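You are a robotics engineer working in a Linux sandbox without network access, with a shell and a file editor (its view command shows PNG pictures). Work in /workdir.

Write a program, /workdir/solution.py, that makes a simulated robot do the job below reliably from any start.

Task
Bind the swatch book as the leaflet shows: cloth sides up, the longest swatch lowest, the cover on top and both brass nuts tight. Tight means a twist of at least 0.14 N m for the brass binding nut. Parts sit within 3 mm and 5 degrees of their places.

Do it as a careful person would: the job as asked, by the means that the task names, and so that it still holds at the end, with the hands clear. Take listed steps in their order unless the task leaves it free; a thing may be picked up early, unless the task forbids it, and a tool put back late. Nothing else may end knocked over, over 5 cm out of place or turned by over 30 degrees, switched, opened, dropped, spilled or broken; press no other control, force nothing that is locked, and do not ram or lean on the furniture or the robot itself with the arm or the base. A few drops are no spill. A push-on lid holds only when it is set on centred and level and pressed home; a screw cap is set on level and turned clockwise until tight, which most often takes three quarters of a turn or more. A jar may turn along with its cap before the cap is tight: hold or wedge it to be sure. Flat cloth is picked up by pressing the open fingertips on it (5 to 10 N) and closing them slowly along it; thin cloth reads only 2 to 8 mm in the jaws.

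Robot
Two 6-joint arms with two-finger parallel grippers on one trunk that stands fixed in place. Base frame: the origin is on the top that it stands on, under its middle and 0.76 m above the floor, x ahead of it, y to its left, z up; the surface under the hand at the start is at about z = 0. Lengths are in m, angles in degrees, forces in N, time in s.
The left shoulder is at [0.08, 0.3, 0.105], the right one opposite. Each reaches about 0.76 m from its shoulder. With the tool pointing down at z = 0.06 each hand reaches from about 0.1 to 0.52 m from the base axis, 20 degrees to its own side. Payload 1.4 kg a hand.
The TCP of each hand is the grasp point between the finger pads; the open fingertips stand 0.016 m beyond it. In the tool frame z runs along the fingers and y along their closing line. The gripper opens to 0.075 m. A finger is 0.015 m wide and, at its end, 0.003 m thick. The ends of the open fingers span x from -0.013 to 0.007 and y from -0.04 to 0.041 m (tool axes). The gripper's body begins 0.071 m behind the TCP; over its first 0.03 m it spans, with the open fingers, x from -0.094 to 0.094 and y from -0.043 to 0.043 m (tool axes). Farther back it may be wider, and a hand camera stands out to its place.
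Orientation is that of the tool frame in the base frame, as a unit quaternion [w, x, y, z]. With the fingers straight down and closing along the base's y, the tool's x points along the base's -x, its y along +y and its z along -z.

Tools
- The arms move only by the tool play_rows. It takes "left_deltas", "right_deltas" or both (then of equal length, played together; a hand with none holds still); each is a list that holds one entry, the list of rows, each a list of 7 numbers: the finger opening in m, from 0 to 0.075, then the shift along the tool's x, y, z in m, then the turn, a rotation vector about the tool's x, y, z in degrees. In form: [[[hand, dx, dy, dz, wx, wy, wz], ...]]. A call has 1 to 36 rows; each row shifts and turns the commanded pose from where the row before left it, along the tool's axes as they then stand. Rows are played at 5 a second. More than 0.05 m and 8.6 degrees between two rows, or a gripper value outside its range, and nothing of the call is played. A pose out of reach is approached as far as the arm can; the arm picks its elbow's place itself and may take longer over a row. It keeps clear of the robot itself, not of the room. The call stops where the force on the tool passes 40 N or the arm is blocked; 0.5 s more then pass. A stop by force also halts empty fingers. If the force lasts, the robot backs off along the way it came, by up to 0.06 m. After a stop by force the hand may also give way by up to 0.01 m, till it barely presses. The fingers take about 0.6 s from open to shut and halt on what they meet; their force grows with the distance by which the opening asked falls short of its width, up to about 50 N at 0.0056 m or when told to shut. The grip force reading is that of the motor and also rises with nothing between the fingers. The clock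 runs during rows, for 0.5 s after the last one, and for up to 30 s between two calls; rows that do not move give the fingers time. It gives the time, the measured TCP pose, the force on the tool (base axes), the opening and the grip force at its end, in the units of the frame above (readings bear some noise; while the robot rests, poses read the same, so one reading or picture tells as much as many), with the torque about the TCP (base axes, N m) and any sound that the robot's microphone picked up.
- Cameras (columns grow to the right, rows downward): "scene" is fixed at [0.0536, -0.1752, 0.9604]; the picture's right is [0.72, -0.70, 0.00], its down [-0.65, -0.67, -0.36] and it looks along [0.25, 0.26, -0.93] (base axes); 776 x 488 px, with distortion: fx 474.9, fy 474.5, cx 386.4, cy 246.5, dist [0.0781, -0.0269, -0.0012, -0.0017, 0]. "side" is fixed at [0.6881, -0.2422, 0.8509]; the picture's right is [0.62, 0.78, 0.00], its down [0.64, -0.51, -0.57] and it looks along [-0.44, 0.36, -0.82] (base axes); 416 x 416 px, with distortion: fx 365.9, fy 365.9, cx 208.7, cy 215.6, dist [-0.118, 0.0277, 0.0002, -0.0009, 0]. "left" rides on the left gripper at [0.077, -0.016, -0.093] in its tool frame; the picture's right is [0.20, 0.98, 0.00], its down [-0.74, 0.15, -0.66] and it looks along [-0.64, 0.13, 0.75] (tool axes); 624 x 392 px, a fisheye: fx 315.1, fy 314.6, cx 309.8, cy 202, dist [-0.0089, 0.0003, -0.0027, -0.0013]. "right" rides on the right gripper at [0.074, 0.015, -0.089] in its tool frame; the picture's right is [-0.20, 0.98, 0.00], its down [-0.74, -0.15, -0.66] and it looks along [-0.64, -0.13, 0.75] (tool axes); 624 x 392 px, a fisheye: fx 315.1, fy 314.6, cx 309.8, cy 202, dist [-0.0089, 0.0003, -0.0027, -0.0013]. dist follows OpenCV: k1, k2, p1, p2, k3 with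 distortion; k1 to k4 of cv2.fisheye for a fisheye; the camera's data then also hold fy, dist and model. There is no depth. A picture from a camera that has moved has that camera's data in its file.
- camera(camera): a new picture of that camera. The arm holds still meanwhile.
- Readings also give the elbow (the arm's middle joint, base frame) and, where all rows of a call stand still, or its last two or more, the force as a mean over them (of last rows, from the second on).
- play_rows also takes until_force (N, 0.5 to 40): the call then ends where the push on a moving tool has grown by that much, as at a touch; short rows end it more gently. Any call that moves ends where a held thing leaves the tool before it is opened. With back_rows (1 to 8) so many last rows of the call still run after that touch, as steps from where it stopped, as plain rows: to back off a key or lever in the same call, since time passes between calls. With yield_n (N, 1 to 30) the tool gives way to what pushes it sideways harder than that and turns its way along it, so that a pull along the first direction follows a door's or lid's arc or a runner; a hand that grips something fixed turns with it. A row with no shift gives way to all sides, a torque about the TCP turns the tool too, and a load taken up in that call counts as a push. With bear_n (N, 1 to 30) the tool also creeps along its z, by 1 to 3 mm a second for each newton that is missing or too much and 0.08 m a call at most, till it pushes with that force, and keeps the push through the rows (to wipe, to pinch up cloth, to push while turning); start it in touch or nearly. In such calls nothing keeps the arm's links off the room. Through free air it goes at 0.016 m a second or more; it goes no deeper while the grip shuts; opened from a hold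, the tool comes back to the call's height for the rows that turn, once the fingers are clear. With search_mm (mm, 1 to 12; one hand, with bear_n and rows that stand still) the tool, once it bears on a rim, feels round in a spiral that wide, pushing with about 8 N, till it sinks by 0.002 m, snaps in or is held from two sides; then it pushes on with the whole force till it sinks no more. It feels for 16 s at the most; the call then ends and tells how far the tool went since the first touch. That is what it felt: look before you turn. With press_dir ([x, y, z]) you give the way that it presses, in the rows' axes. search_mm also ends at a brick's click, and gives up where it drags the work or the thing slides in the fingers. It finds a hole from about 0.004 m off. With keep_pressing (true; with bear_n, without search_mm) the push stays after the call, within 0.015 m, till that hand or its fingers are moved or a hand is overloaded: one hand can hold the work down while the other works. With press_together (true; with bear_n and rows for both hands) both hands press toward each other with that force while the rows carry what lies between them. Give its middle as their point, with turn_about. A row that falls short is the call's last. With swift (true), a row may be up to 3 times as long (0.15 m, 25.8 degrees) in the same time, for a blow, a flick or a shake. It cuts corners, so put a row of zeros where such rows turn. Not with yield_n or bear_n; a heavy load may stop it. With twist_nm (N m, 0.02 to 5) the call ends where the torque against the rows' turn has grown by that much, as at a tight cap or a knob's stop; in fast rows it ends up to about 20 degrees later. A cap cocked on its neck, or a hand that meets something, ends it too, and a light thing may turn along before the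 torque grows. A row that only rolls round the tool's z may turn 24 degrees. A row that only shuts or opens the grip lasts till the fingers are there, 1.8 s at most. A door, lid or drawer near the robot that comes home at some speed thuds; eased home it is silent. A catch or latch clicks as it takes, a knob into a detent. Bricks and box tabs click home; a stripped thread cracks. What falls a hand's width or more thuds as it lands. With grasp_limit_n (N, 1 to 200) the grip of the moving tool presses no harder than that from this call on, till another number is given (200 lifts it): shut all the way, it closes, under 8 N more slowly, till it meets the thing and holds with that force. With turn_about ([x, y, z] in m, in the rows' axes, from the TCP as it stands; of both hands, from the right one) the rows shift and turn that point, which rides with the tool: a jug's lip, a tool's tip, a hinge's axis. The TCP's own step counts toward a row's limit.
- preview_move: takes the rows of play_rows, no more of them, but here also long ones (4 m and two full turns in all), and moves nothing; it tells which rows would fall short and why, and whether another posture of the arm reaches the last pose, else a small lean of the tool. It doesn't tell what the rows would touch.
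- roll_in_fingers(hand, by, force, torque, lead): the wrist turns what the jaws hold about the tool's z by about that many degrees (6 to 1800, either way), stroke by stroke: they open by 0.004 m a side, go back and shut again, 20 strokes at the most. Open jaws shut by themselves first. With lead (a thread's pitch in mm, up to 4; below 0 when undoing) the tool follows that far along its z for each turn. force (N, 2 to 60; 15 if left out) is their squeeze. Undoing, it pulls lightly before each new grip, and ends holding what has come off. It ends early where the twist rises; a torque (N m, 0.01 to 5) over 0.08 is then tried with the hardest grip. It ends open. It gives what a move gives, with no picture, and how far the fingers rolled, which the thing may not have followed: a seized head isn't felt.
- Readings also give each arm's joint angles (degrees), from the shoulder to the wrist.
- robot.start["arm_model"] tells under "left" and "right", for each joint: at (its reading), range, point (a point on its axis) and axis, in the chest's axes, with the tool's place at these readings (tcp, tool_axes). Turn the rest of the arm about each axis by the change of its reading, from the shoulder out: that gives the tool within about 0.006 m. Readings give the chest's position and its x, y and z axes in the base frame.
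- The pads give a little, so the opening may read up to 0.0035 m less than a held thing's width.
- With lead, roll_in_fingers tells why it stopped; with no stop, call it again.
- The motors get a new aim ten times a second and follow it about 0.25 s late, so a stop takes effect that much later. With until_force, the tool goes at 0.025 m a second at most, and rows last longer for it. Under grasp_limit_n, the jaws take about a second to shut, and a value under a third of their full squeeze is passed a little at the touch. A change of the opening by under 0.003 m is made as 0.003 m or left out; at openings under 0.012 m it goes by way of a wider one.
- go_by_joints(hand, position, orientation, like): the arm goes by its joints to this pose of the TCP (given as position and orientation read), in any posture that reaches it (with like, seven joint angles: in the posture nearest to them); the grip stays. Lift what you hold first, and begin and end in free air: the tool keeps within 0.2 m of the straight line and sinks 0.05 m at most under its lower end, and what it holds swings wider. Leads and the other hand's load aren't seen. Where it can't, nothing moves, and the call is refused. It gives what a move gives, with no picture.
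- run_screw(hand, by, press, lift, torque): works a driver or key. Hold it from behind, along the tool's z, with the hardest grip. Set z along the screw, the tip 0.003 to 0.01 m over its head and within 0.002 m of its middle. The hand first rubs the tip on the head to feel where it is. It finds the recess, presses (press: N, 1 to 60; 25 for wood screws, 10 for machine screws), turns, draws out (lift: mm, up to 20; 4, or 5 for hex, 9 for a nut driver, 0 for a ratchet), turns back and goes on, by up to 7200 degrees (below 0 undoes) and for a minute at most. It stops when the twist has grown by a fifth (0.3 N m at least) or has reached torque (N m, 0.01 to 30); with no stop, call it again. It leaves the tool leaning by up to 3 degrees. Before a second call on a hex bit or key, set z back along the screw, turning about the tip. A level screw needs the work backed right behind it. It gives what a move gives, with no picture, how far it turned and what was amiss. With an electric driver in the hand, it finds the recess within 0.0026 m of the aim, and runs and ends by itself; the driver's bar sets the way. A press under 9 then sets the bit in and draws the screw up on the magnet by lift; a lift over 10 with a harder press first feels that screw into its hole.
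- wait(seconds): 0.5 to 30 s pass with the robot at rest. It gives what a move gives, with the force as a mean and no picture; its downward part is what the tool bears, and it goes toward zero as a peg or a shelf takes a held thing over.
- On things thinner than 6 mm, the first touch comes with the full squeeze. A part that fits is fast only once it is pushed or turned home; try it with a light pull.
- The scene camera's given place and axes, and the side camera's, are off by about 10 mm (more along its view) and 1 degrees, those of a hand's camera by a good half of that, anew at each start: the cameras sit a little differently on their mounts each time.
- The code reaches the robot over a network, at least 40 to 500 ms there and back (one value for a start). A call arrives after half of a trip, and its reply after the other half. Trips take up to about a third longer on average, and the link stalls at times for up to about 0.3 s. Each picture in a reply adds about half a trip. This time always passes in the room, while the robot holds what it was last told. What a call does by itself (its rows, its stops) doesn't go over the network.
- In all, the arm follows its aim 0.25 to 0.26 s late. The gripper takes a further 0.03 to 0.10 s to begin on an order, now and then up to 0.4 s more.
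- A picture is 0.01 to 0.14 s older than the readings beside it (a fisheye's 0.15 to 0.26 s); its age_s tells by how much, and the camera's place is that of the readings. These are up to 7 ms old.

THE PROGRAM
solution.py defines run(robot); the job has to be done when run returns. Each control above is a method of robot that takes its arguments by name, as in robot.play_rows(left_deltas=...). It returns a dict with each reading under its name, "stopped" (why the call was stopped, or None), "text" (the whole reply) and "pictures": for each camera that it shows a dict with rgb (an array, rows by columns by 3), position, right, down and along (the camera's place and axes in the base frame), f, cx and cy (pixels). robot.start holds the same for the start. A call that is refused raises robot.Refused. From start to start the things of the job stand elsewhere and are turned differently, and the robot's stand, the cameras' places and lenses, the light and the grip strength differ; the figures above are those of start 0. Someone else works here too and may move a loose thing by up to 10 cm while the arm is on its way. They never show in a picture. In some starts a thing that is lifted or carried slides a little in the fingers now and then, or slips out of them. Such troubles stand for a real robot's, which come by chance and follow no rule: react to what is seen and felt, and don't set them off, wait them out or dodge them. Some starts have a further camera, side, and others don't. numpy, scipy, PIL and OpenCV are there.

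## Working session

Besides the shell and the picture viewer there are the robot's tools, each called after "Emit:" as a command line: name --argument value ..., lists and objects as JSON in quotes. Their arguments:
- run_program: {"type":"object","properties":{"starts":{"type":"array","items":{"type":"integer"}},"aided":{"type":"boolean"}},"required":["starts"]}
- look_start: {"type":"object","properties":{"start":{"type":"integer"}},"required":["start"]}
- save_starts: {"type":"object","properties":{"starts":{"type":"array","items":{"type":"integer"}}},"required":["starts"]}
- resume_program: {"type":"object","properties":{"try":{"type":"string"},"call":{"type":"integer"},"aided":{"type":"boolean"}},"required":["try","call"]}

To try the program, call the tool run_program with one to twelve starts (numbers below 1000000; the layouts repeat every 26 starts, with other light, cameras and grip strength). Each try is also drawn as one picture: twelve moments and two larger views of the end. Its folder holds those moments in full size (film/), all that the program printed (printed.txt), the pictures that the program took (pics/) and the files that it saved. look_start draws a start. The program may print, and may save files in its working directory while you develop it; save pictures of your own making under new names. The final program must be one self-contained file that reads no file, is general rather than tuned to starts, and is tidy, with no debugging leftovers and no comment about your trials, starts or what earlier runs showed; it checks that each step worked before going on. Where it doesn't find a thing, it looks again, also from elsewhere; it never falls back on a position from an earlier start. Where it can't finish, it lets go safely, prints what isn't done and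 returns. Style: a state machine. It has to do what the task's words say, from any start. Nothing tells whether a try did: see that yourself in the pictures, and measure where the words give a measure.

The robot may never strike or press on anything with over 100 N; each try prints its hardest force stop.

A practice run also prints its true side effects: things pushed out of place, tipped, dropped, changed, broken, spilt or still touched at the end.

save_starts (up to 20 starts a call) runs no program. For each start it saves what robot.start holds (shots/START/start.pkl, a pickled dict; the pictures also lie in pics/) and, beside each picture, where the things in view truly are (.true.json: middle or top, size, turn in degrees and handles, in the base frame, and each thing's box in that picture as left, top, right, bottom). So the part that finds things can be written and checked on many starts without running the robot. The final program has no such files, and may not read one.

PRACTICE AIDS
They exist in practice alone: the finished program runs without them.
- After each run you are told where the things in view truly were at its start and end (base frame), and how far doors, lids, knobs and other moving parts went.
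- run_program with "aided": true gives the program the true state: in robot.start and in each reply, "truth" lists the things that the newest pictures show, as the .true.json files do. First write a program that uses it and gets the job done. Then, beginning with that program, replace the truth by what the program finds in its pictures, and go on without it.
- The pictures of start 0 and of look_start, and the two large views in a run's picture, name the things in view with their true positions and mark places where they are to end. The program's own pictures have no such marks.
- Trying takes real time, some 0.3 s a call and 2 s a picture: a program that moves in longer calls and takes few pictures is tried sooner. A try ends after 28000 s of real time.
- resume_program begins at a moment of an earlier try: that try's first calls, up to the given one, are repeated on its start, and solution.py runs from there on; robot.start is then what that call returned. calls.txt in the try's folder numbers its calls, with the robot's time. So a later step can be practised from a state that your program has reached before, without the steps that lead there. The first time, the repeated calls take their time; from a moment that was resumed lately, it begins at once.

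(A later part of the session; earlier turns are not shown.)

View /workdir/v/a.png

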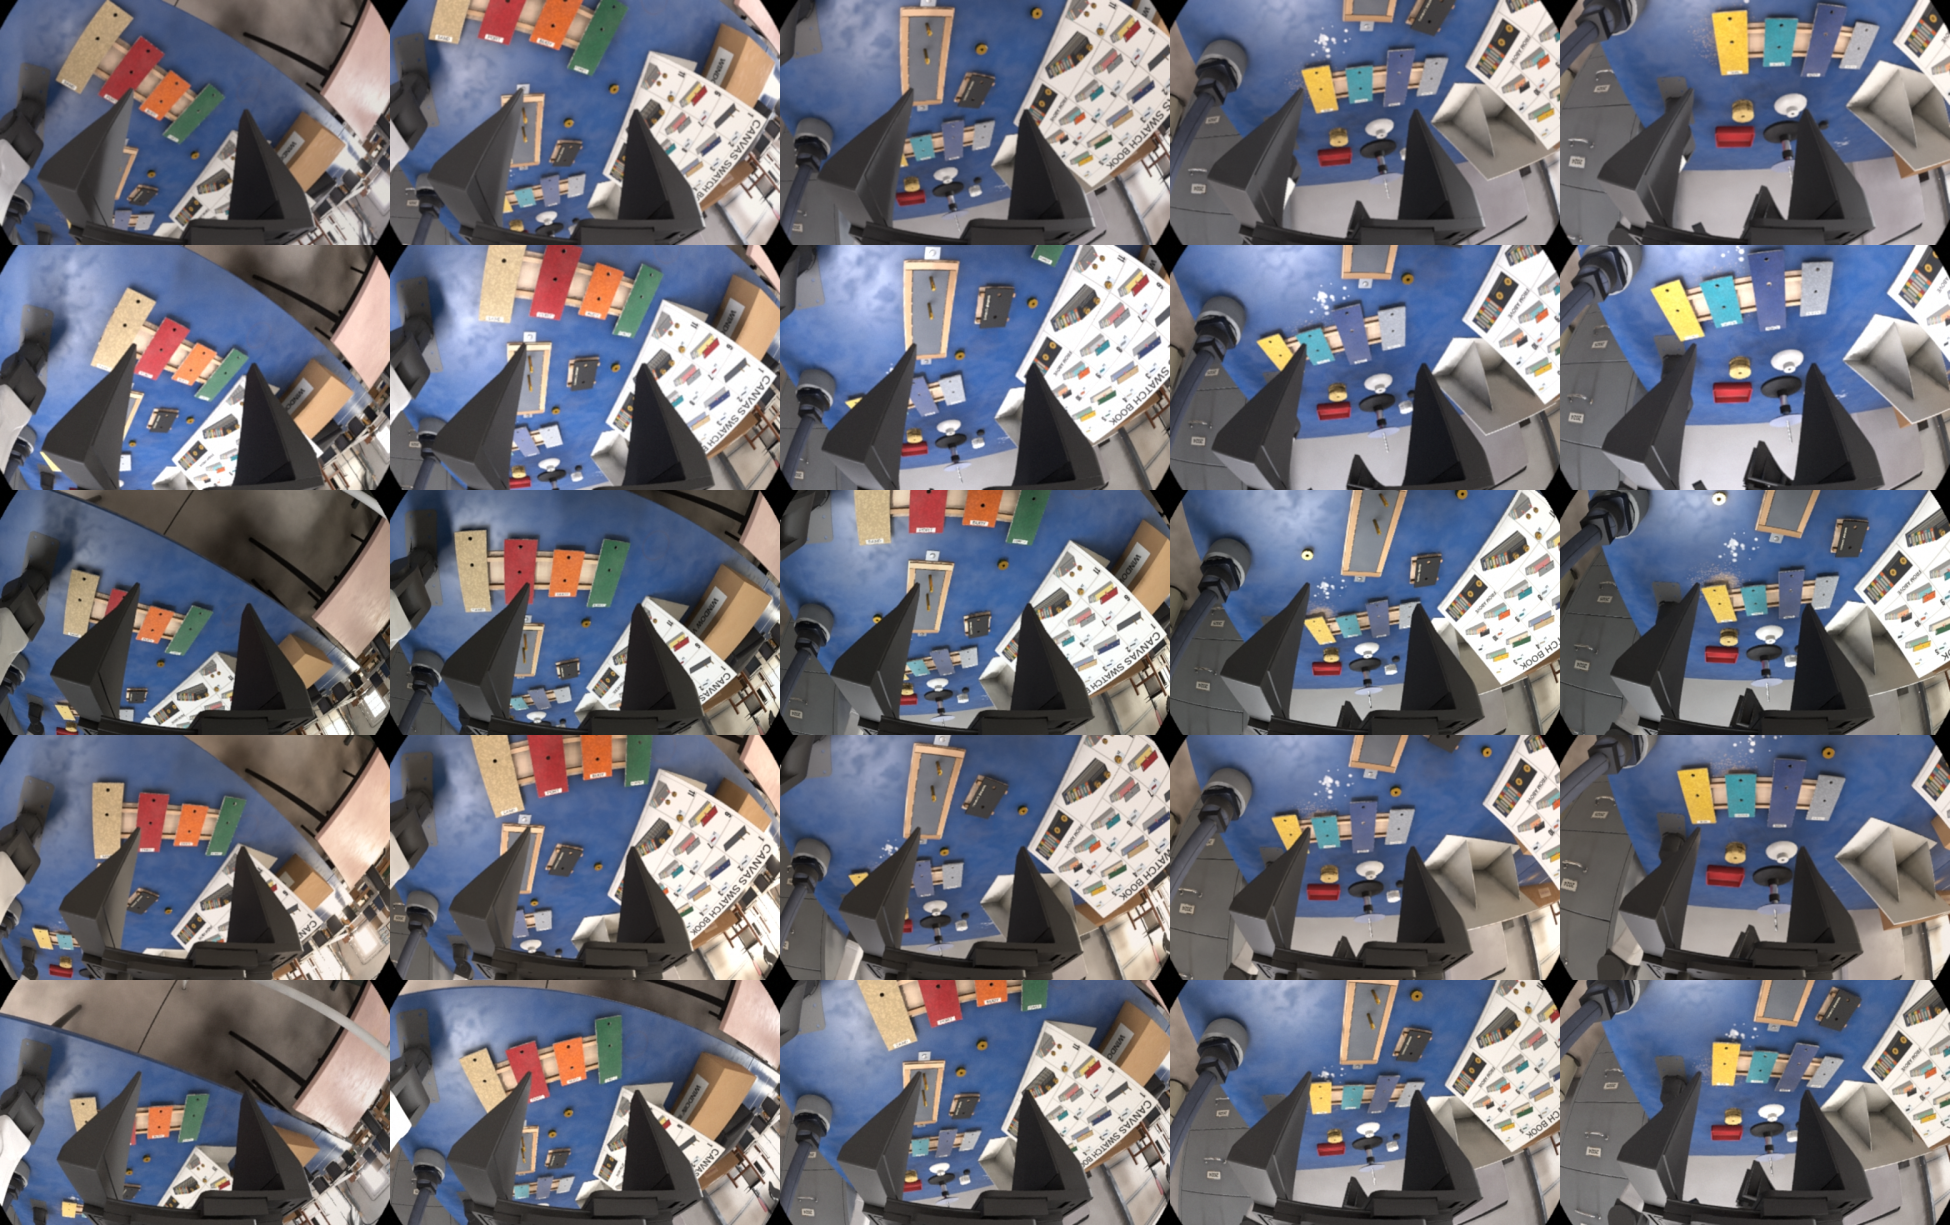

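```bash
cd /workdir && cat build.sh && ls src dev runs && wc -l src/*.py dev/*.py
```

```text
#!/bin/bash
cd /workdir; cat src/*.py > dev/lib.py; cat dev/lib.py "$@" > solution.py; python3 -m py_compile solution.py && wc -l solution.py
dev:
base.py
cal1.py
cal2.pkl
cal2.py
cal3.pkl
cal3.py
cover.py
dbg.py
exp_1.py
exp_2.py
exp_3.py
exp_4.py
exp_head.py
fing.py
fit0.py
fr.py
geo.py
lib.py
mont.py
mount.py
plan0.py
reach.py

runs:
003_start25
004_start0
005_start0
006_start0
007_start0
007_start26
007_start52
008_start0
008_start1
008_start2
008_start26
008_start3
008_start4
008_start5
008_start6
009_start10
009_start12
009_start16
009_start19
009_start25
009_start3

src:
a_head.py
b_picture.py
d_arm.py
  182 src/a_head.py
  134 src/b_picture.py
  251 src/d_arm.py
   55 dev/base.py
   16 dev/cal1.py
   32 dev/cal2.py
   59 dev/cal3.py
   21 dev/cover.py
   19 dev/dbg.py
   55 dev/exp_1.py
   56 dev/exp_2.py
   28 dev/exp_3.py
   65 dev/exp_4.py
   36 dev/exp_head.py
   53 dev/fing.py
   62 dev/fit0.py
   11 dev/fr.py
   26 dev/geo.py
  567 dev/lib.py
    9 dev/mont.py
   18 dev/mount.py
   25 dev/plan0.py
   20 dev/reach.py
 1800 total
```

```bash
cd /workdir && cat src/a_head.py src/b_picture.py
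```

```text
"""Bind the canvas swatch book: swatches, longest first, then the cover and the two nuts."""
from dataclasses import dataclass
from functools import partial

import cv2
import numpy as np
from scipy.spatial.transform import Rotation

MM = 0.001
DEG = np.pi / 180


# --------------------------------------------------------------------------------------------
# Poses are 4 x 4 matrices. A twist is a rotation vector followed by a shift.
# --------------------------------------------------------------------------------------------

def pose(axes=None, origin=(0, 0, 0)):
    result = np.eye(4)
    if axes is not None:
        result[:3, :3] = axes
    result[:3, 3] = origin
    return result


def twist(vector):
    return pose(cv2.Rodrigues(np.array(vector[:3], float))[0], vector[3:])


def untwist(frame):
    return np.r_[Rotation.from_matrix(frame[:3, :3]).as_rotvec(), frame[:3, 3]]


def shift(x=0.0, y=0.0, z=0.0):
    return pose(None, (x, y, z))


def turn(x=0.0, y=0.0, z=0.0):
    return twist((x, y, z, 0, 0, 0))


def inverse(frame):
    return pose(frame[:3, :3].T, -frame[:3, :3].T @ frame[:3, 3])


def carry(frame, points):
    return np.asarray(points, float) @ frame[:3, :3].T + frame[:3, 3]


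def flat(x, y, z, yaw):
    return shift(x, y, z) @ turn(z=yaw)


def yaw_of(frame):
    return np.arctan2(frame[1, 0], frame[0, 0])


def tilt_of(frame):
    return np.arccos(np.clip(frame[2, 2], -1, 1))


def levelled(frame, z):
    return flat(frame[0, 3], frame[1, 3], z, yaw_of(frame))


def wrapped(angle):
    return (angle + np.pi) % (2 * np.pi) - np.pi


def adjoint(frame):
    """The matrix that takes a twist from the frame's own axes to its parent's."""
    axes, origin = frame[:3, :3], frame[:3, 3]
    return np.block([[axes, np.zeros((3, 3))], [np.cross(origin, axes.T).T, axes]])


def spread(tilt, yaw, across, height):
    """The covariance of a twist with these standard deviations."""
    return np.diag(np.square([tilt, tilt, yaw, across, across, height]))


def blend(start, end, share):
    step = untwist(inverse(start) @ end)
    return start @ twist(step * share)


# --------------------------------------------------------------------------------------------
# The kit. A plate's frame lies in its top face, midway between its holes, with x to its free
# end. The jig's frame lies on the table, midway between its posts, with x along the book.
# --------------------------------------------------------------------------------------------

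WIDTH, THICKNESS = 55 * MM, 4 * MM
HOLES, HOLE_RADIUS, SPINE = (-24 * MM, 24 * MM), 3.5 * MM, -37 * MM
POST_TOP, POST_RADIUS, BACK_TOP, REST_TOP = 57 * MM, 2.66 * MM, 10 * MM, 13 * MM
NUT_RADIUS, NUT_HEIGHT, NUT_BORE = 10.45 * MM, 14 * MM, 2.9 * MM
JIG_MIDDLE = 53.3 * MM

FINGER_EDGES = np.array([[4.23, 0.25, 17.18], [-7.57, -0.34, 14.56], [-55.45, 2.44, -39.83],
                         [5.78, 2.55, 16.25], [5.87, 7.42, -11.16], [6.0, 21.48, -45.13]]) * MM
FINGERTIP, WIDE_OPEN = 16 * MM, 75 * MM
DOWNWARD = pose(np.diag([-1.0, 1.0, -1.0]))


# --------------------------------------------------------------------------------------------
# Outlines: what a camera at `eye` sees of a thing, as named runs of points with tangents.
# --------------------------------------------------------------------------------------------

def line(start, end, count, margin=2 * MM):
    start, end = np.array(start, float), np.array(end, float)
    length = np.linalg.norm(end - start)
    along = (end - start) / length
    steps = np.linspace(margin, length - margin, count)[:, None]
    return np.hstack([start + steps * along, np.tile(along, (count, 1))])


def arc(centre, radius, count, middle=0.0, span=2 * np.pi):
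    angle = middle + ((np.arange(count) + 0.5) / count - 0.5) * span
    cos, sin, zero = np.cos(angle), np.sin(angle), np.zeros(count)
    return np.c_[np.array(centre) + radius * np.c_[cos, sin, zero], -sin, cos, zero]


def cylinder_sides(x, radius, low, high, eye, count):
    away = np.arctan2(-eye[1], x - eye[0])
    touch = np.pi / 2 + np.arcsin(min(1.0, radius / max(np.hypot(eye[1], x - eye[0]), MM)))
    feet = [(x + radius * np.cos(angle), radius * np.sin(angle)) for angle in (away - touch, away + touch)]
    return np.vstack([line((*foot, low), (*foot, high), count, MM) for foot in feet]), away


def plate_outline(length, eye):
    end, half = SPINE + length, WIDTH / 2
    count = round(length / (3.5 * MM))
    return {"spine": line((SPINE, half, 0), (SPINE, -half, 0), 18),
            "near": line((SPINE, -half, 0), (end, -half, 0), count),
            "end": line((end, -half, 0), (end, half, 0), 14),
            "far": line((end, half, 0), (SPINE, half, 0), count),
            "hole 0": arc((HOLES[0], 0, 0), HOLE_RADIUS, 20),
            "hole 1": arc((HOLES[1], 0, 0), HOLE_RADIUS, 20)}


def jig_outline(stack_top, eye):
    inner, rails, board = np.array([[91.2, 29.55, 9.0], [103.2, 39.9, 8.6], [105.1, 42.9, 4.7]]) * MM
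    middle = np.array([JIG_MIDDLE, 0, 0])
    runs = {"inner": [], "outer": []}
    for axis, count in ((0, 16), (1, 40)):
        for sign in (1, -1):
            out = sign * (eye - middle)[axis]
            outermost = max((rails, board, board * (1, 1, 0)),
                            key=lambda edge: (edge[axis] - out) / (eye[2] - edge[2]))
            for name, edge in (("inner", inner), ("outer", outermost)):
                ends = np.tile(edge, (2, 1))
                ends[:, axis] *= sign
                ends[0, 1 - axis] *= -1
                runs[name].append(line(*(ends + middle), count, 4 * MM))
    runs = {name: np.vstack(parts) for name, parts in runs.items()}
    for index, x in enumerate(HOLES):
        sides, away = cylinder_sides(x, POST_RADIUS, stack_top, POST_TOP - 1.5 * MM, eye, 12)
        runs[f"post {index}"] = np.vstack([sides, arc((x, 0, POST_TOP - 2.3 * MM), POST_RADIUS, 8, away, np.pi)])
    return runs


def nut_outline(eye):
    """The nut's frame lies in its top face."""
    sides, away = cylinder_sides(0, NUT_RADIUS, -NUT_HEIGHT, 0, eye, 5)
    return {"rim": arc((0, 0, 0), NUT_RADIUS, 48), "bore": arc((0, 0, 0), NUT_BORE, 20), "sides": sides}


def finger_outline(opening, eye):
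    corner = FINGER_EDGES + (0, opening / 2, 0)
    run = np.vstack([line(corner[0], corner[1], 6, 1.5 * MM), line(corner[1], corner[2], 20, 3 * MM),
                     line(corner[3], corner[4], 12, 1.5 * MM), line(corner[4], corner[5], 20, 3 * MM),
                     line(corner[0], corner[3], 2, 0.5 * MM)])
    return {"one": run, "other": run * (1, -1, 1, 1, -1, 1)}


def box_edges(x_range, y_range, z_range):
    """Points along the top and bottom rims of a box."""
    corners = [(x_range[0], y_range[0]), (x_range[1], y_range[0]), (x_range[1], y_range[1]), (x_range[0], y_range[1])]
    return np.vstack([line((*corners[i - 1], z), (*corners[i], z), 12, 0)[:, :3] for i in range(4) for z in z_range])


def plate_body(length):
    return box_edges((SPINE, SPINE + length), (-WIDTH / 2, WIDTH / 2), (-THICKNESS, 0))


# --------------------------------------------------------------------------------------------
# Pictures, and fitting outlines to their edges
# --------------------------------------------------------------------------------------------

def camera_pose(data):
    axes = np.array([data["right"], data["down"], data["along"]]).T
    return pose(Rotation.from_matrix(axes).as_matrix(), data["position"])


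@dataclass
class Fit:
    """An outline laid on a picture."""
    in_camera: np.ndarray
    information: np.ndarray
    matched: dict
    visible: dict

    def share(self, *names):
        names = names or self.matched
        return sum(self.matched[name] for name in names) / max(1, sum(self.visible[name] for name in names))

    def count(self, *names):
        return sum(self.matched[name] for name in names or self.matched)


class Picture:
    def __init__(self, data, eye=None):
        self.data = data
        self.eye = camera_pose(data) if eye is None else eye
        colour = cv2.cvtColor(data["rgb"].astype(np.float32) / 255, cv2.COLOR_RGB2Lab)
        self.lab = cv2.GaussianBlur(colour, (0, 0), 0.6)
        self.lens = np.zeros(colour.shape[:2], np.uint8)
        self.lens[2:-2, 2:-2] = 1
        if data.get("model") == "fisheye":
            rows, columns = np.indices(self.lens.shape)
            self.lens[np.hypot(columns - data["cx"], rows - data["cy"]) > 0.98 * data["f"]] = 0
        self.clear = self.lens.copy()

    def project(self, points):
        """Pixels of points that are given in the camera's frame."""
        x, y, z = np.moveaxis(points, -1, 0)
        k = np.r_[self.data.get("dist", ()), np.zeros(5)]
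        if self.data.get("model") == "fisheye":
            radius = np.hypot(x, y) + 1e-12
            angle = np.minimum(np.arctan2(radius, z), 1.5)
            scale = angle * np.polyval([k[3], k[2], k[1], k[0], 1], angle ** 2) / radius
            u, v = x * scale, y * scale
        else:
            x, y = (np.clip(value / np.maximum(z, 1e-6), -1.2, 1.2) for value in (x, y))
            square = x * x + y * y
            scale = np.polyval([k[4], k[1], k[0], 1], square)
            u = x * scale + 2 * k[2] * x * y + k[3] * (square + 2 * x * x)
            v = y * scale + k[2] * (square + 2 * y * y) + 2 * k[3] * x * y
        return np.stack([self.data["f"] * u + self.data["cx"],
                         self.data.get("fy", self.data["f"]) * v + self.data["cy"]], -1)

    @staticmethod
    def sample(image, pixels, method=cv2.INTER_LINEAR):
        grid = np.asarray(pixels, np.float32)
        values = cv2.remap(image, grid.reshape(len(grid), -1, 2), None, method)
        return values.reshape(grid.shape[:-1] + image.shape[2:])

    def without(self, *bodies, mask=None):
        """The mask of usable pixels, less these convex bodies (points in the camera's frame)."""
        mask = (self.clear if mask is None else mask).copy()
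        for body in bodies:
            hull = cv2.convexHull(self.project(body).round().astype(np.int32))
            cv2.fillConvexPoly(mask, hull, 0)
            cv2.polylines(mask, [hull], True, 0, 5)
        return mask

    def directions(self, points, tangents):
        pixels = self.project(points)
        along = self.project(points + 1e-4 * tangents) - pixels
        along /= np.linalg.norm(along, axis=-1, keepdims=True) + 1e-12
        return pixels, along, np.stack([-along[..., 1], along[..., 0]], -1)

    def nearest_edges(self, points, tangents, reach, mask):
        """For each outline point, the best colour edge within `reach` pixels across the outline."""
        pixels, along, across = self.directions(points, tangents)
        steps = np.arange(-reach - 1, reach + 1.01, 0.5)
        grid = pixels[:, None] + steps[None, :, None] * across[:, None]
        profile = sum(self.sample(self.lab, grid + side * along[:, None], cv2.INTER_CUBIC) for side in (-1, 0, 1)) / 3
        slope = np.linalg.norm(profile[:, 2:] - profile[:, :-2], axis=2)
        steps, before, here, after = steps[2:-2], slope[:, :-2], slope[:, 1:-1], slope[:, 2:]
        usable = self.sample(mask, grid[:, 2:-2], cv2.INTER_NEAREST) > 0
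        peaks = usable & (here >= before) & (here >= after) & (here > 1.5)
        score = peaks * np.sqrt(here) * np.exp(-0.5 * (steps / (0.8 * reach)) ** 2)
        best = (np.arange(len(points)), score.argmax(1))
        bend = before[best] - 2 * here[best] + after[best] - 1e-6
        offset = steps[best[1]] + 0.25 * (before[best] - after[best]) / bend
        visible = usable[:, len(steps) // 2]
        return pixels + offset[:, None] * across, across, visible & (score[best] > 0), visible, here[best]

    def fit(self, outline, guess, doubt, reach=6, mask=None, start=None):
        """Refine a thing's pose in the camera's frame; `doubt` is the guess's covariance."""
        mask = self.clear if mask is None else mask
        prior = np.linalg.inv(doubt)
        found = guess if start is None else start
        for width in [wide for wide in (14, 10, 8, 6, 5, 4, 3, 3) if wide <= reach] + [2, 2, 2]:
            runs = outline(inverse(found)[:3, 3])
            points, tangents = np.hsplit(np.vstack(list(runs.values())), 2)
            edges, across, met, visible, strength = self.nearest_edges(
                carry(found, points), tangents @ found[:3, :3].T, width, mask)
            trust = met * strength ** 2 / (strength ** 2 + 9) / (0.5 * width) ** 2
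            for _ in range(3):
                seen = carry(found, points)
                pixels = self.project(seen)
                error = np.sum((pixels - edges) * across, 1)
                pull = np.stack([np.sum((self.project(seen + 1e-6 * axis) - pixels) * across, 1) / 1e-6
                                 for axis in found[:3, :3].T], 1)
                jacobian = np.hstack([np.cross(points, pull), pull])
                weight = trust / (1 + (error / (0.25 * width)) ** 2)
                information = jacobian.T @ (jacobian * weight[:, None])
                gradient = jacobian.T @ (weight * error) + prior @ untwist(inverse(guess) @ found)
                found = found @ twist(-np.linalg.solve(information + prior, gradient))
        names = np.repeat(list(runs), [len(run) for run in runs.values()])
        close = met & (np.abs(error) < 0.8)
        return Fit(found, information, {name: int(close[names == name].sum()) for name in runs},
                   {name: int(visible[names == name].sum()) for name in runs})

    def best_shift(self, outline, guess, axes, extent, step, mask=None):
        """The guess, moved over a grid along two of its axes to where edges support it best."""
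        mask = self.clear if mask is None else mask
        points, tangents = np.hsplit(np.vstack(list(outline(inverse(guess)[:3, 3]).values())), 2)
        steps = np.arange(-extent, extent + step / 2, step)
        offsets = np.stack(np.meshgrid(steps, steps), -1).reshape(-1, 2) @ np.asarray(axes)
        pixels, _, across = self.directions(carry(guess, points + offsets[:, None]), tangents @ guess[:3, :3].T)
        soft = cv2.GaussianBlur(self.lab, (0, 0), 1.0)
        contrast = np.linalg.norm(self.sample(soft, pixels + 1.5 * across) - self.sample(soft, pixels - 1.5 * across), axis=2)
        support = np.where(self.sample(mask, pixels, cv2.INTER_NEAREST) > 0, contrast / (contrast + 8), 0.2)
        return guess @ shift(*offsets[support.sum(1).argmax()])
```

```bash
cd /workdir && cat src/d_arm.py
```

```text
# --------------------------------------------------------------------------------------------
# An arm: kinematics, calibration from what its camera sees, and motion
# --------------------------------------------------------------------------------------------

class Setback(Exception):
    """A step did not work as meant."""


class Arm:
    JOINTS = [0, 1, 3, 4, 5, 6]
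    # Calibration: joint offsets, joint sag per lever, camera mount, the jig's x, y and yaw.
    PRIOR = np.r_[np.zeros(6), 0, -0.03, -0.03, -0.15, -0.15, 0, np.zeros(9)]
    PRIOR_SPREAD = np.r_[[0.025] * 6, 1e-6, 0.05, 0.05, 0.15, 0.15, 1e-6, [0.008] * 3, [0.006] * 3, 0.02, 0.02, 0.03]
    FRICTION = 0.2 * DEG
    PLAY = spread(0.12 * DEG, 0.12 * DEG, 0.6 * MM, 0.4 * MM)

    def __init__(self, robot, side):
        self.robot, self.side = robot, side
        start = robot.start
        model = start["arm_model"][side]
        chest = pose(np.array(start["chest axes"]).T, start["chest position"])
        self.home = np.radians(model["at"])[self.JOINTS]
        self.limits = np.radians(model["range"])[self.JOINTS]
        self.points = carry(chest, np.array(model["point"])[self.JOINTS])
        axes = np.array(model["axis"])[self.JOINTS] @ chest[:3, :3].T
        self.axes = axes / np.linalg.norm(axes, axis=1, keepdims=True)
        self.home_tool = chest @ pose(Rotation.from_matrix(np.array(model["tool_axes"]).T).as_matrix(), model["tcp"])
        self.take(start)
        self.command = self.read_tool
        self.trim = np.zeros(6)
        self.jaws = WIDE_OPEN
        self.nominal_mount = inverse(self.read_tool) @ camera_pose(start["pictures"][side])
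        self.calibration = self.PRIOR.copy()
        self.sightings = []
        self.mount_fits = []
        self.first_jig = None

    # Kinematics

    def chain(self, joints):
        """The tool's pose, and each joint's twist in the base frame."""
        frame, twists = np.eye(4), np.empty((6, 6))
        for index, (point, axis, angle) in enumerate(zip(self.points, self.axes, joints - self.home)):
            (x, y, z), (a, b, c) = frame[:3, :3] @ point + frame[:3, 3], frame[:3, :3] @ axis
            twists[:, index] = a, b, c, y * c - z * b, z * a - x * c, x * b - y * a
            rotation = cv2.Rodrigues(axis * angle)[0]
            frame = frame @ pose(rotation, point - rotation @ point)
        return frame @ self.home_tool, twists

    def levers(self, joints):
        tool, twists = self.chain(joints)
        x, y, _ = carry(tool, (-0.04, 0, -0.12))
        return twists[5] + twists[0] * y - twists[1] * x

    def true_chain(self, joints):
        return self.chain(joints + self.calibration[:6] + self.calibration[6:12] * self.levers(joints))

    def solve(self, goal, joints, chain=None):
        """Joints near the given ones that put the tool at the goal, and how far they miss it."""
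        joints, scale = joints.copy(), np.repeat([0.2, 1.0], 3)
        for _ in range(25):
            tool, twists = (chain or self.true_chain)(joints)
            error = untwist(inverse(tool) @ goal) * scale
            if np.linalg.norm(error) < 2e-5:
                break
            jacobian = (adjoint(inverse(tool)) @ twists) * scale[:, None]
            step = np.linalg.solve(jacobian.T @ jacobian + 2e-5 * np.eye(6), jacobian.T @ error)
            joints += step * min(1.0, 0.4 / (np.abs(step).max() + 1e-9))
        return joints, np.linalg.norm(error)

    def posture(self, goal):
        """The elbow-up joints for a tool pose, and the angle by which they keep off their limits."""
        bearing = np.arctan2(*(carry(goal, (-0.044, 0, -0.185)) - self.points[0])[1::-1])
        seed = np.radians([0, 25, 80, 70, 90, 0])
        seed[0] = bearing * np.sign(self.axes[0, 2])
        seed[5] = wrapped(yaw_of(goal) - bearing - np.pi) * np.sign(self.axes[5, 2])
        joints, miss = self.solve(goal, seed)
        room = np.minimum(joints - self.limits[:, 0], self.limits[:, 1] - joints) - (0, 0, 12 * DEG, 0, 0, 0)
        return joints, room.min() if miss < 0.5 * MM else -np.inf

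    # Calibration

    @property
    def mount(self):
        return self.nominal_mount @ twist(self.calibration[12:18])

    @property
    def jig(self):
        x, y, yaw = self.calibration[18:]
        return self.first_jig @ flat(x, y, 0, yaw)

    @property
    def tool(self):
        return self.true_chain(self.joints)[0]

    def learn_mount(self, picture):
        """Find the camera's place on the hand from the fingers in its picture."""
        outline, guess = partial(finger_outline, self.opening), inverse(self.nominal_mount)
        lever = adjoint(self.nominal_mount)
        doubt = lever @ np.diag(self.PRIOR_SPREAD[12:18] ** 2) @ lever.T
        starts = [picture.best_shift(outline, shift(z=depth) @ guess, guess[:2, :3], 11 * MM, MM, picture.lens)
                  for depth in np.arange(-15, 16, 6) * MM]
        fit = max((picture.fit(outline, guess, doubt, 6, picture.lens, start) for start in starts), key=Fit.count)
        if min(fit.share("one"), fit.share("other")) < 0.6:
            return False
        self.mount_fits.append((untwist(guess @ inverse(fit.in_camera)), lever.T @ fit.information @ lever))
        self.calibrate()
        return True

    def learn(self, picture, fit, height=None):
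        """Calibrate with a sight of the jig, or of a thing that lies level at a known height."""
        noise = np.linalg.inv(fit.information + np.linalg.inv(spread(0.5, 0.5, 0.1, 0.1))) + self.PLAY
        if height is not None:
            noise += spread(0.15 * DEG, 1.0, 1.0, 0.3 * MM)
        self.sightings.append((picture.joints, self.levers(picture.joints), fit.in_camera, np.linalg.inv(noise), height))
        self.calibrate()
        picture.eye = self.true_chain(picture.joints)[0] @ self.mount

    def calibrate(self):
        for _ in range(3):
            normal = np.diag(self.PRIOR_SPREAD ** -2)
            gradient = normal @ (self.calibration - self.PRIOR)
            for value, information in self.mount_fits:
                normal[12:18, 12:18] += information
                gradient[12:18] += information @ (self.calibration[12:18] - value)
            for joints, levers, in_camera, information, height in self.sightings:
                tool, twists = self.chain(joints + self.calibration[:6] + self.calibration[6:12] * levers)
                seen = tool @ self.mount @ in_camera
                error = untwist(inverse(self.jig if height is None else levelled(seen, height)) @ seen)
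                moves = adjoint(inverse(seen)) @ twists
                jig_moves = -np.eye(6)[:, [3, 4, 2]] * (height is None)
                jacobian = np.hstack([moves, moves * levers, adjoint(inverse(in_camera)), jig_moves])
                weight = information / max(1.0, np.sqrt(error @ information @ error / 12))
                normal += jacobian.T @ weight @ jacobian
                gradient += jacobian.T @ weight @ error
            self.calibration = self.calibration - np.linalg.solve(normal, gradient)

    # Readings

    def take(self, reply):
        side = self.side
        w, x, y, z = reply[f"{side}_orientation"]
        self.read_tool = pose(Rotation.from_quat([x, y, z, w]).as_matrix(), reply[f"{side}_position"])
        rough = np.radians(reply[f"{side}_joint angles"])[self.JOINTS]
        self.joints = self.solve(self.read_tool, rough, self.chain)[0]
        self.opening = reply[f"{side}_opening"]
        self.force = np.array(reply.get(f"{side}_mean force", reply[f"{side}_wrist_force"]))
        self.reply = reply

    def picture_from(self, data):
        picture = Picture(data, self.tool @ self.mount)
        picture.joints = self.joints
        camera = inverse(self.mount)
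        bodies = [box_edges((-0.09, 0.012), (-0.07, 0.07), (-0.1, -0.066))]
        corner = FINGER_EDGES + (0, self.opening / 2, 0)
        base = np.array([[6 * MM, self.opening / 2, -0.056], corner[5] + (0, 2 * MM, -9 * MM), corner[5] + (-0.05, 0, -0.02)])
        for part in (corner[[0, 1, 2, 3, 4]], np.vstack([corner[[1, 2, 4, 5]], base])):
            bodies += [part, part * (1, -1, 1)]
        picture.clear = picture.without(*(carry(camera, body) for body in bodies))
        return picture

    def look(self):
        return self.picture_from(self.robot.camera(camera=self.side)["pictures"][self.side])

    # Motion

    def play(self, poses, hold=0, **options):
        """Lead the command through these poses (as read); tell whether it got to the last."""
        rows, last = [], self.command
        for goal in list(poses) + [poses[-1] if poses else last] * hold:
            step = untwist(inverse(last) @ goal)
            count = max(1, int(np.ceil(max(np.linalg.norm(step[:3]) / (8.4 * DEG), np.linalg.norm(step[3:]) / 0.045))))
            for frame in [blend(last, goal, (index + 1) / count) for index in range(count)]:
                step = untwist(inverse(last) @ frame)
                rows.append(([self.jaws, *step[3:], *np.degrees(step[:3])], frame))
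                last = frame
        return all(self.play_rows([row for row, _ in batch], batch[-1][1], **options)
                   for batch in (rows[first:first + 36] for first in range(0, len(rows), 36)))

    def play_rows(self, rows, end, **options):
        deltas = [[[float(value) for value in row] for row in rows]]
        self.take(self.robot.play_rows(**{f"{self.side}_deltas": deltas}, **options))
        lag = untwist(inverse(end) @ self.read_tool)
        arrived = not (self.reply["stopped"] or "out of reach" in self.reply["text"]
                       or np.linalg.norm(lag[3:]) > 0.025 or np.linalg.norm(lag[:3]) > 6 * DEG)
        self.command = end if arrived else self.read_tool
        return arrived

    def follow(self, path, hold=1, **options):
        """Move along a path of joints, leading each by what its friction would make it trail."""
        poses = []
        for last, joints in zip([self.joints] + path, path):
            lead = self.trim + self.FRICTION * np.clip((joints - last) / (0.1 * DEG), -1, 1)
            poses.append(self.chain(np.clip(joints + lead, *(self.limits + (DEG, -DEG)).T))[0])
        return self.play(poses, hold, **options)

    def retrim(self, joints):
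        self.trim = np.clip(self.trim + 0.4 * (joints - self.joints), -1.5 * DEG, 1.5 * DEG)

    def straight(self, *goals, step=0.02):
        """The path of joints for straight lines through true tool poses."""
        path, last = [self.joints], self.tool
        for goal in goals:
            way = untwist(inverse(last) @ goal)
            count = max(1, int(np.ceil(max(np.linalg.norm(way[:3]) / (6 * DEG), np.linalg.norm(way[3:]) / step))))
            for index in range(count):
                path.append(self.solve(blend(last, goal, (index + 1) / count), path[-1])[0])
            last = goal
        return path[1:]

    def glide(self, *goals, step=0.02, hold=1, **options):
        return self.follow(self.straight(*goals, step=step), hold, **options)

    def curve(self, first, final):
        """The path of joints round the arm's base, with the tool's height changing evenly."""
        start, goal = self.true_chain(first)[0], self.true_chain(final)[0]
        count = int(max(np.abs(final - first).max() / (6.5 * DEG), np.linalg.norm((goal - start)[:3, 3]) / 0.028)) + 2
        path = []
        for share in (np.arange(count) + 1) / count:
            share -= 0.3 * np.sin(2 * np.pi * share) / (2 * np.pi)
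            joints = first + share * (final - first)
            frame = self.true_chain(joints)[0]
            frame[2, 3] = max(frame[2, 3], start[2, 3] + share * (goal[2, 3] - start[2, 3]))
            path.append(self.solve(frame, joints)[0])
        return path

    def swing(self, final, before=(), hold=2):
        """Move through free air to these joints, after straight lines through `before`."""
        path = self.straight(*before)
        arrived = self.follow(path + self.curve((path or [self.joints])[-1], final), hold)
        if arrived:
            self.retrim(final)
        return arrived

    def miss(self, goal):
        return np.linalg.norm(untwist(inverse(self.tool) @ goal) * (0.03, 0.03, 0.03, 1, 1, 0.5))

    def settle(self, goal, tolerance=0.6 * MM, tries=4):
        """Nudge the tool, in free air, until it rests on the goal."""
        for _ in range(tries):
            if self.miss(goal) < tolerance:
                break
            path = self.straight(goal)
            if not self.follow(path):
                return False
            self.retrim(path[-1])
        return True

    def set_jaws(self, opening, **options):
        self.jaws = opening
        return self.play([], 1, **options)
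```

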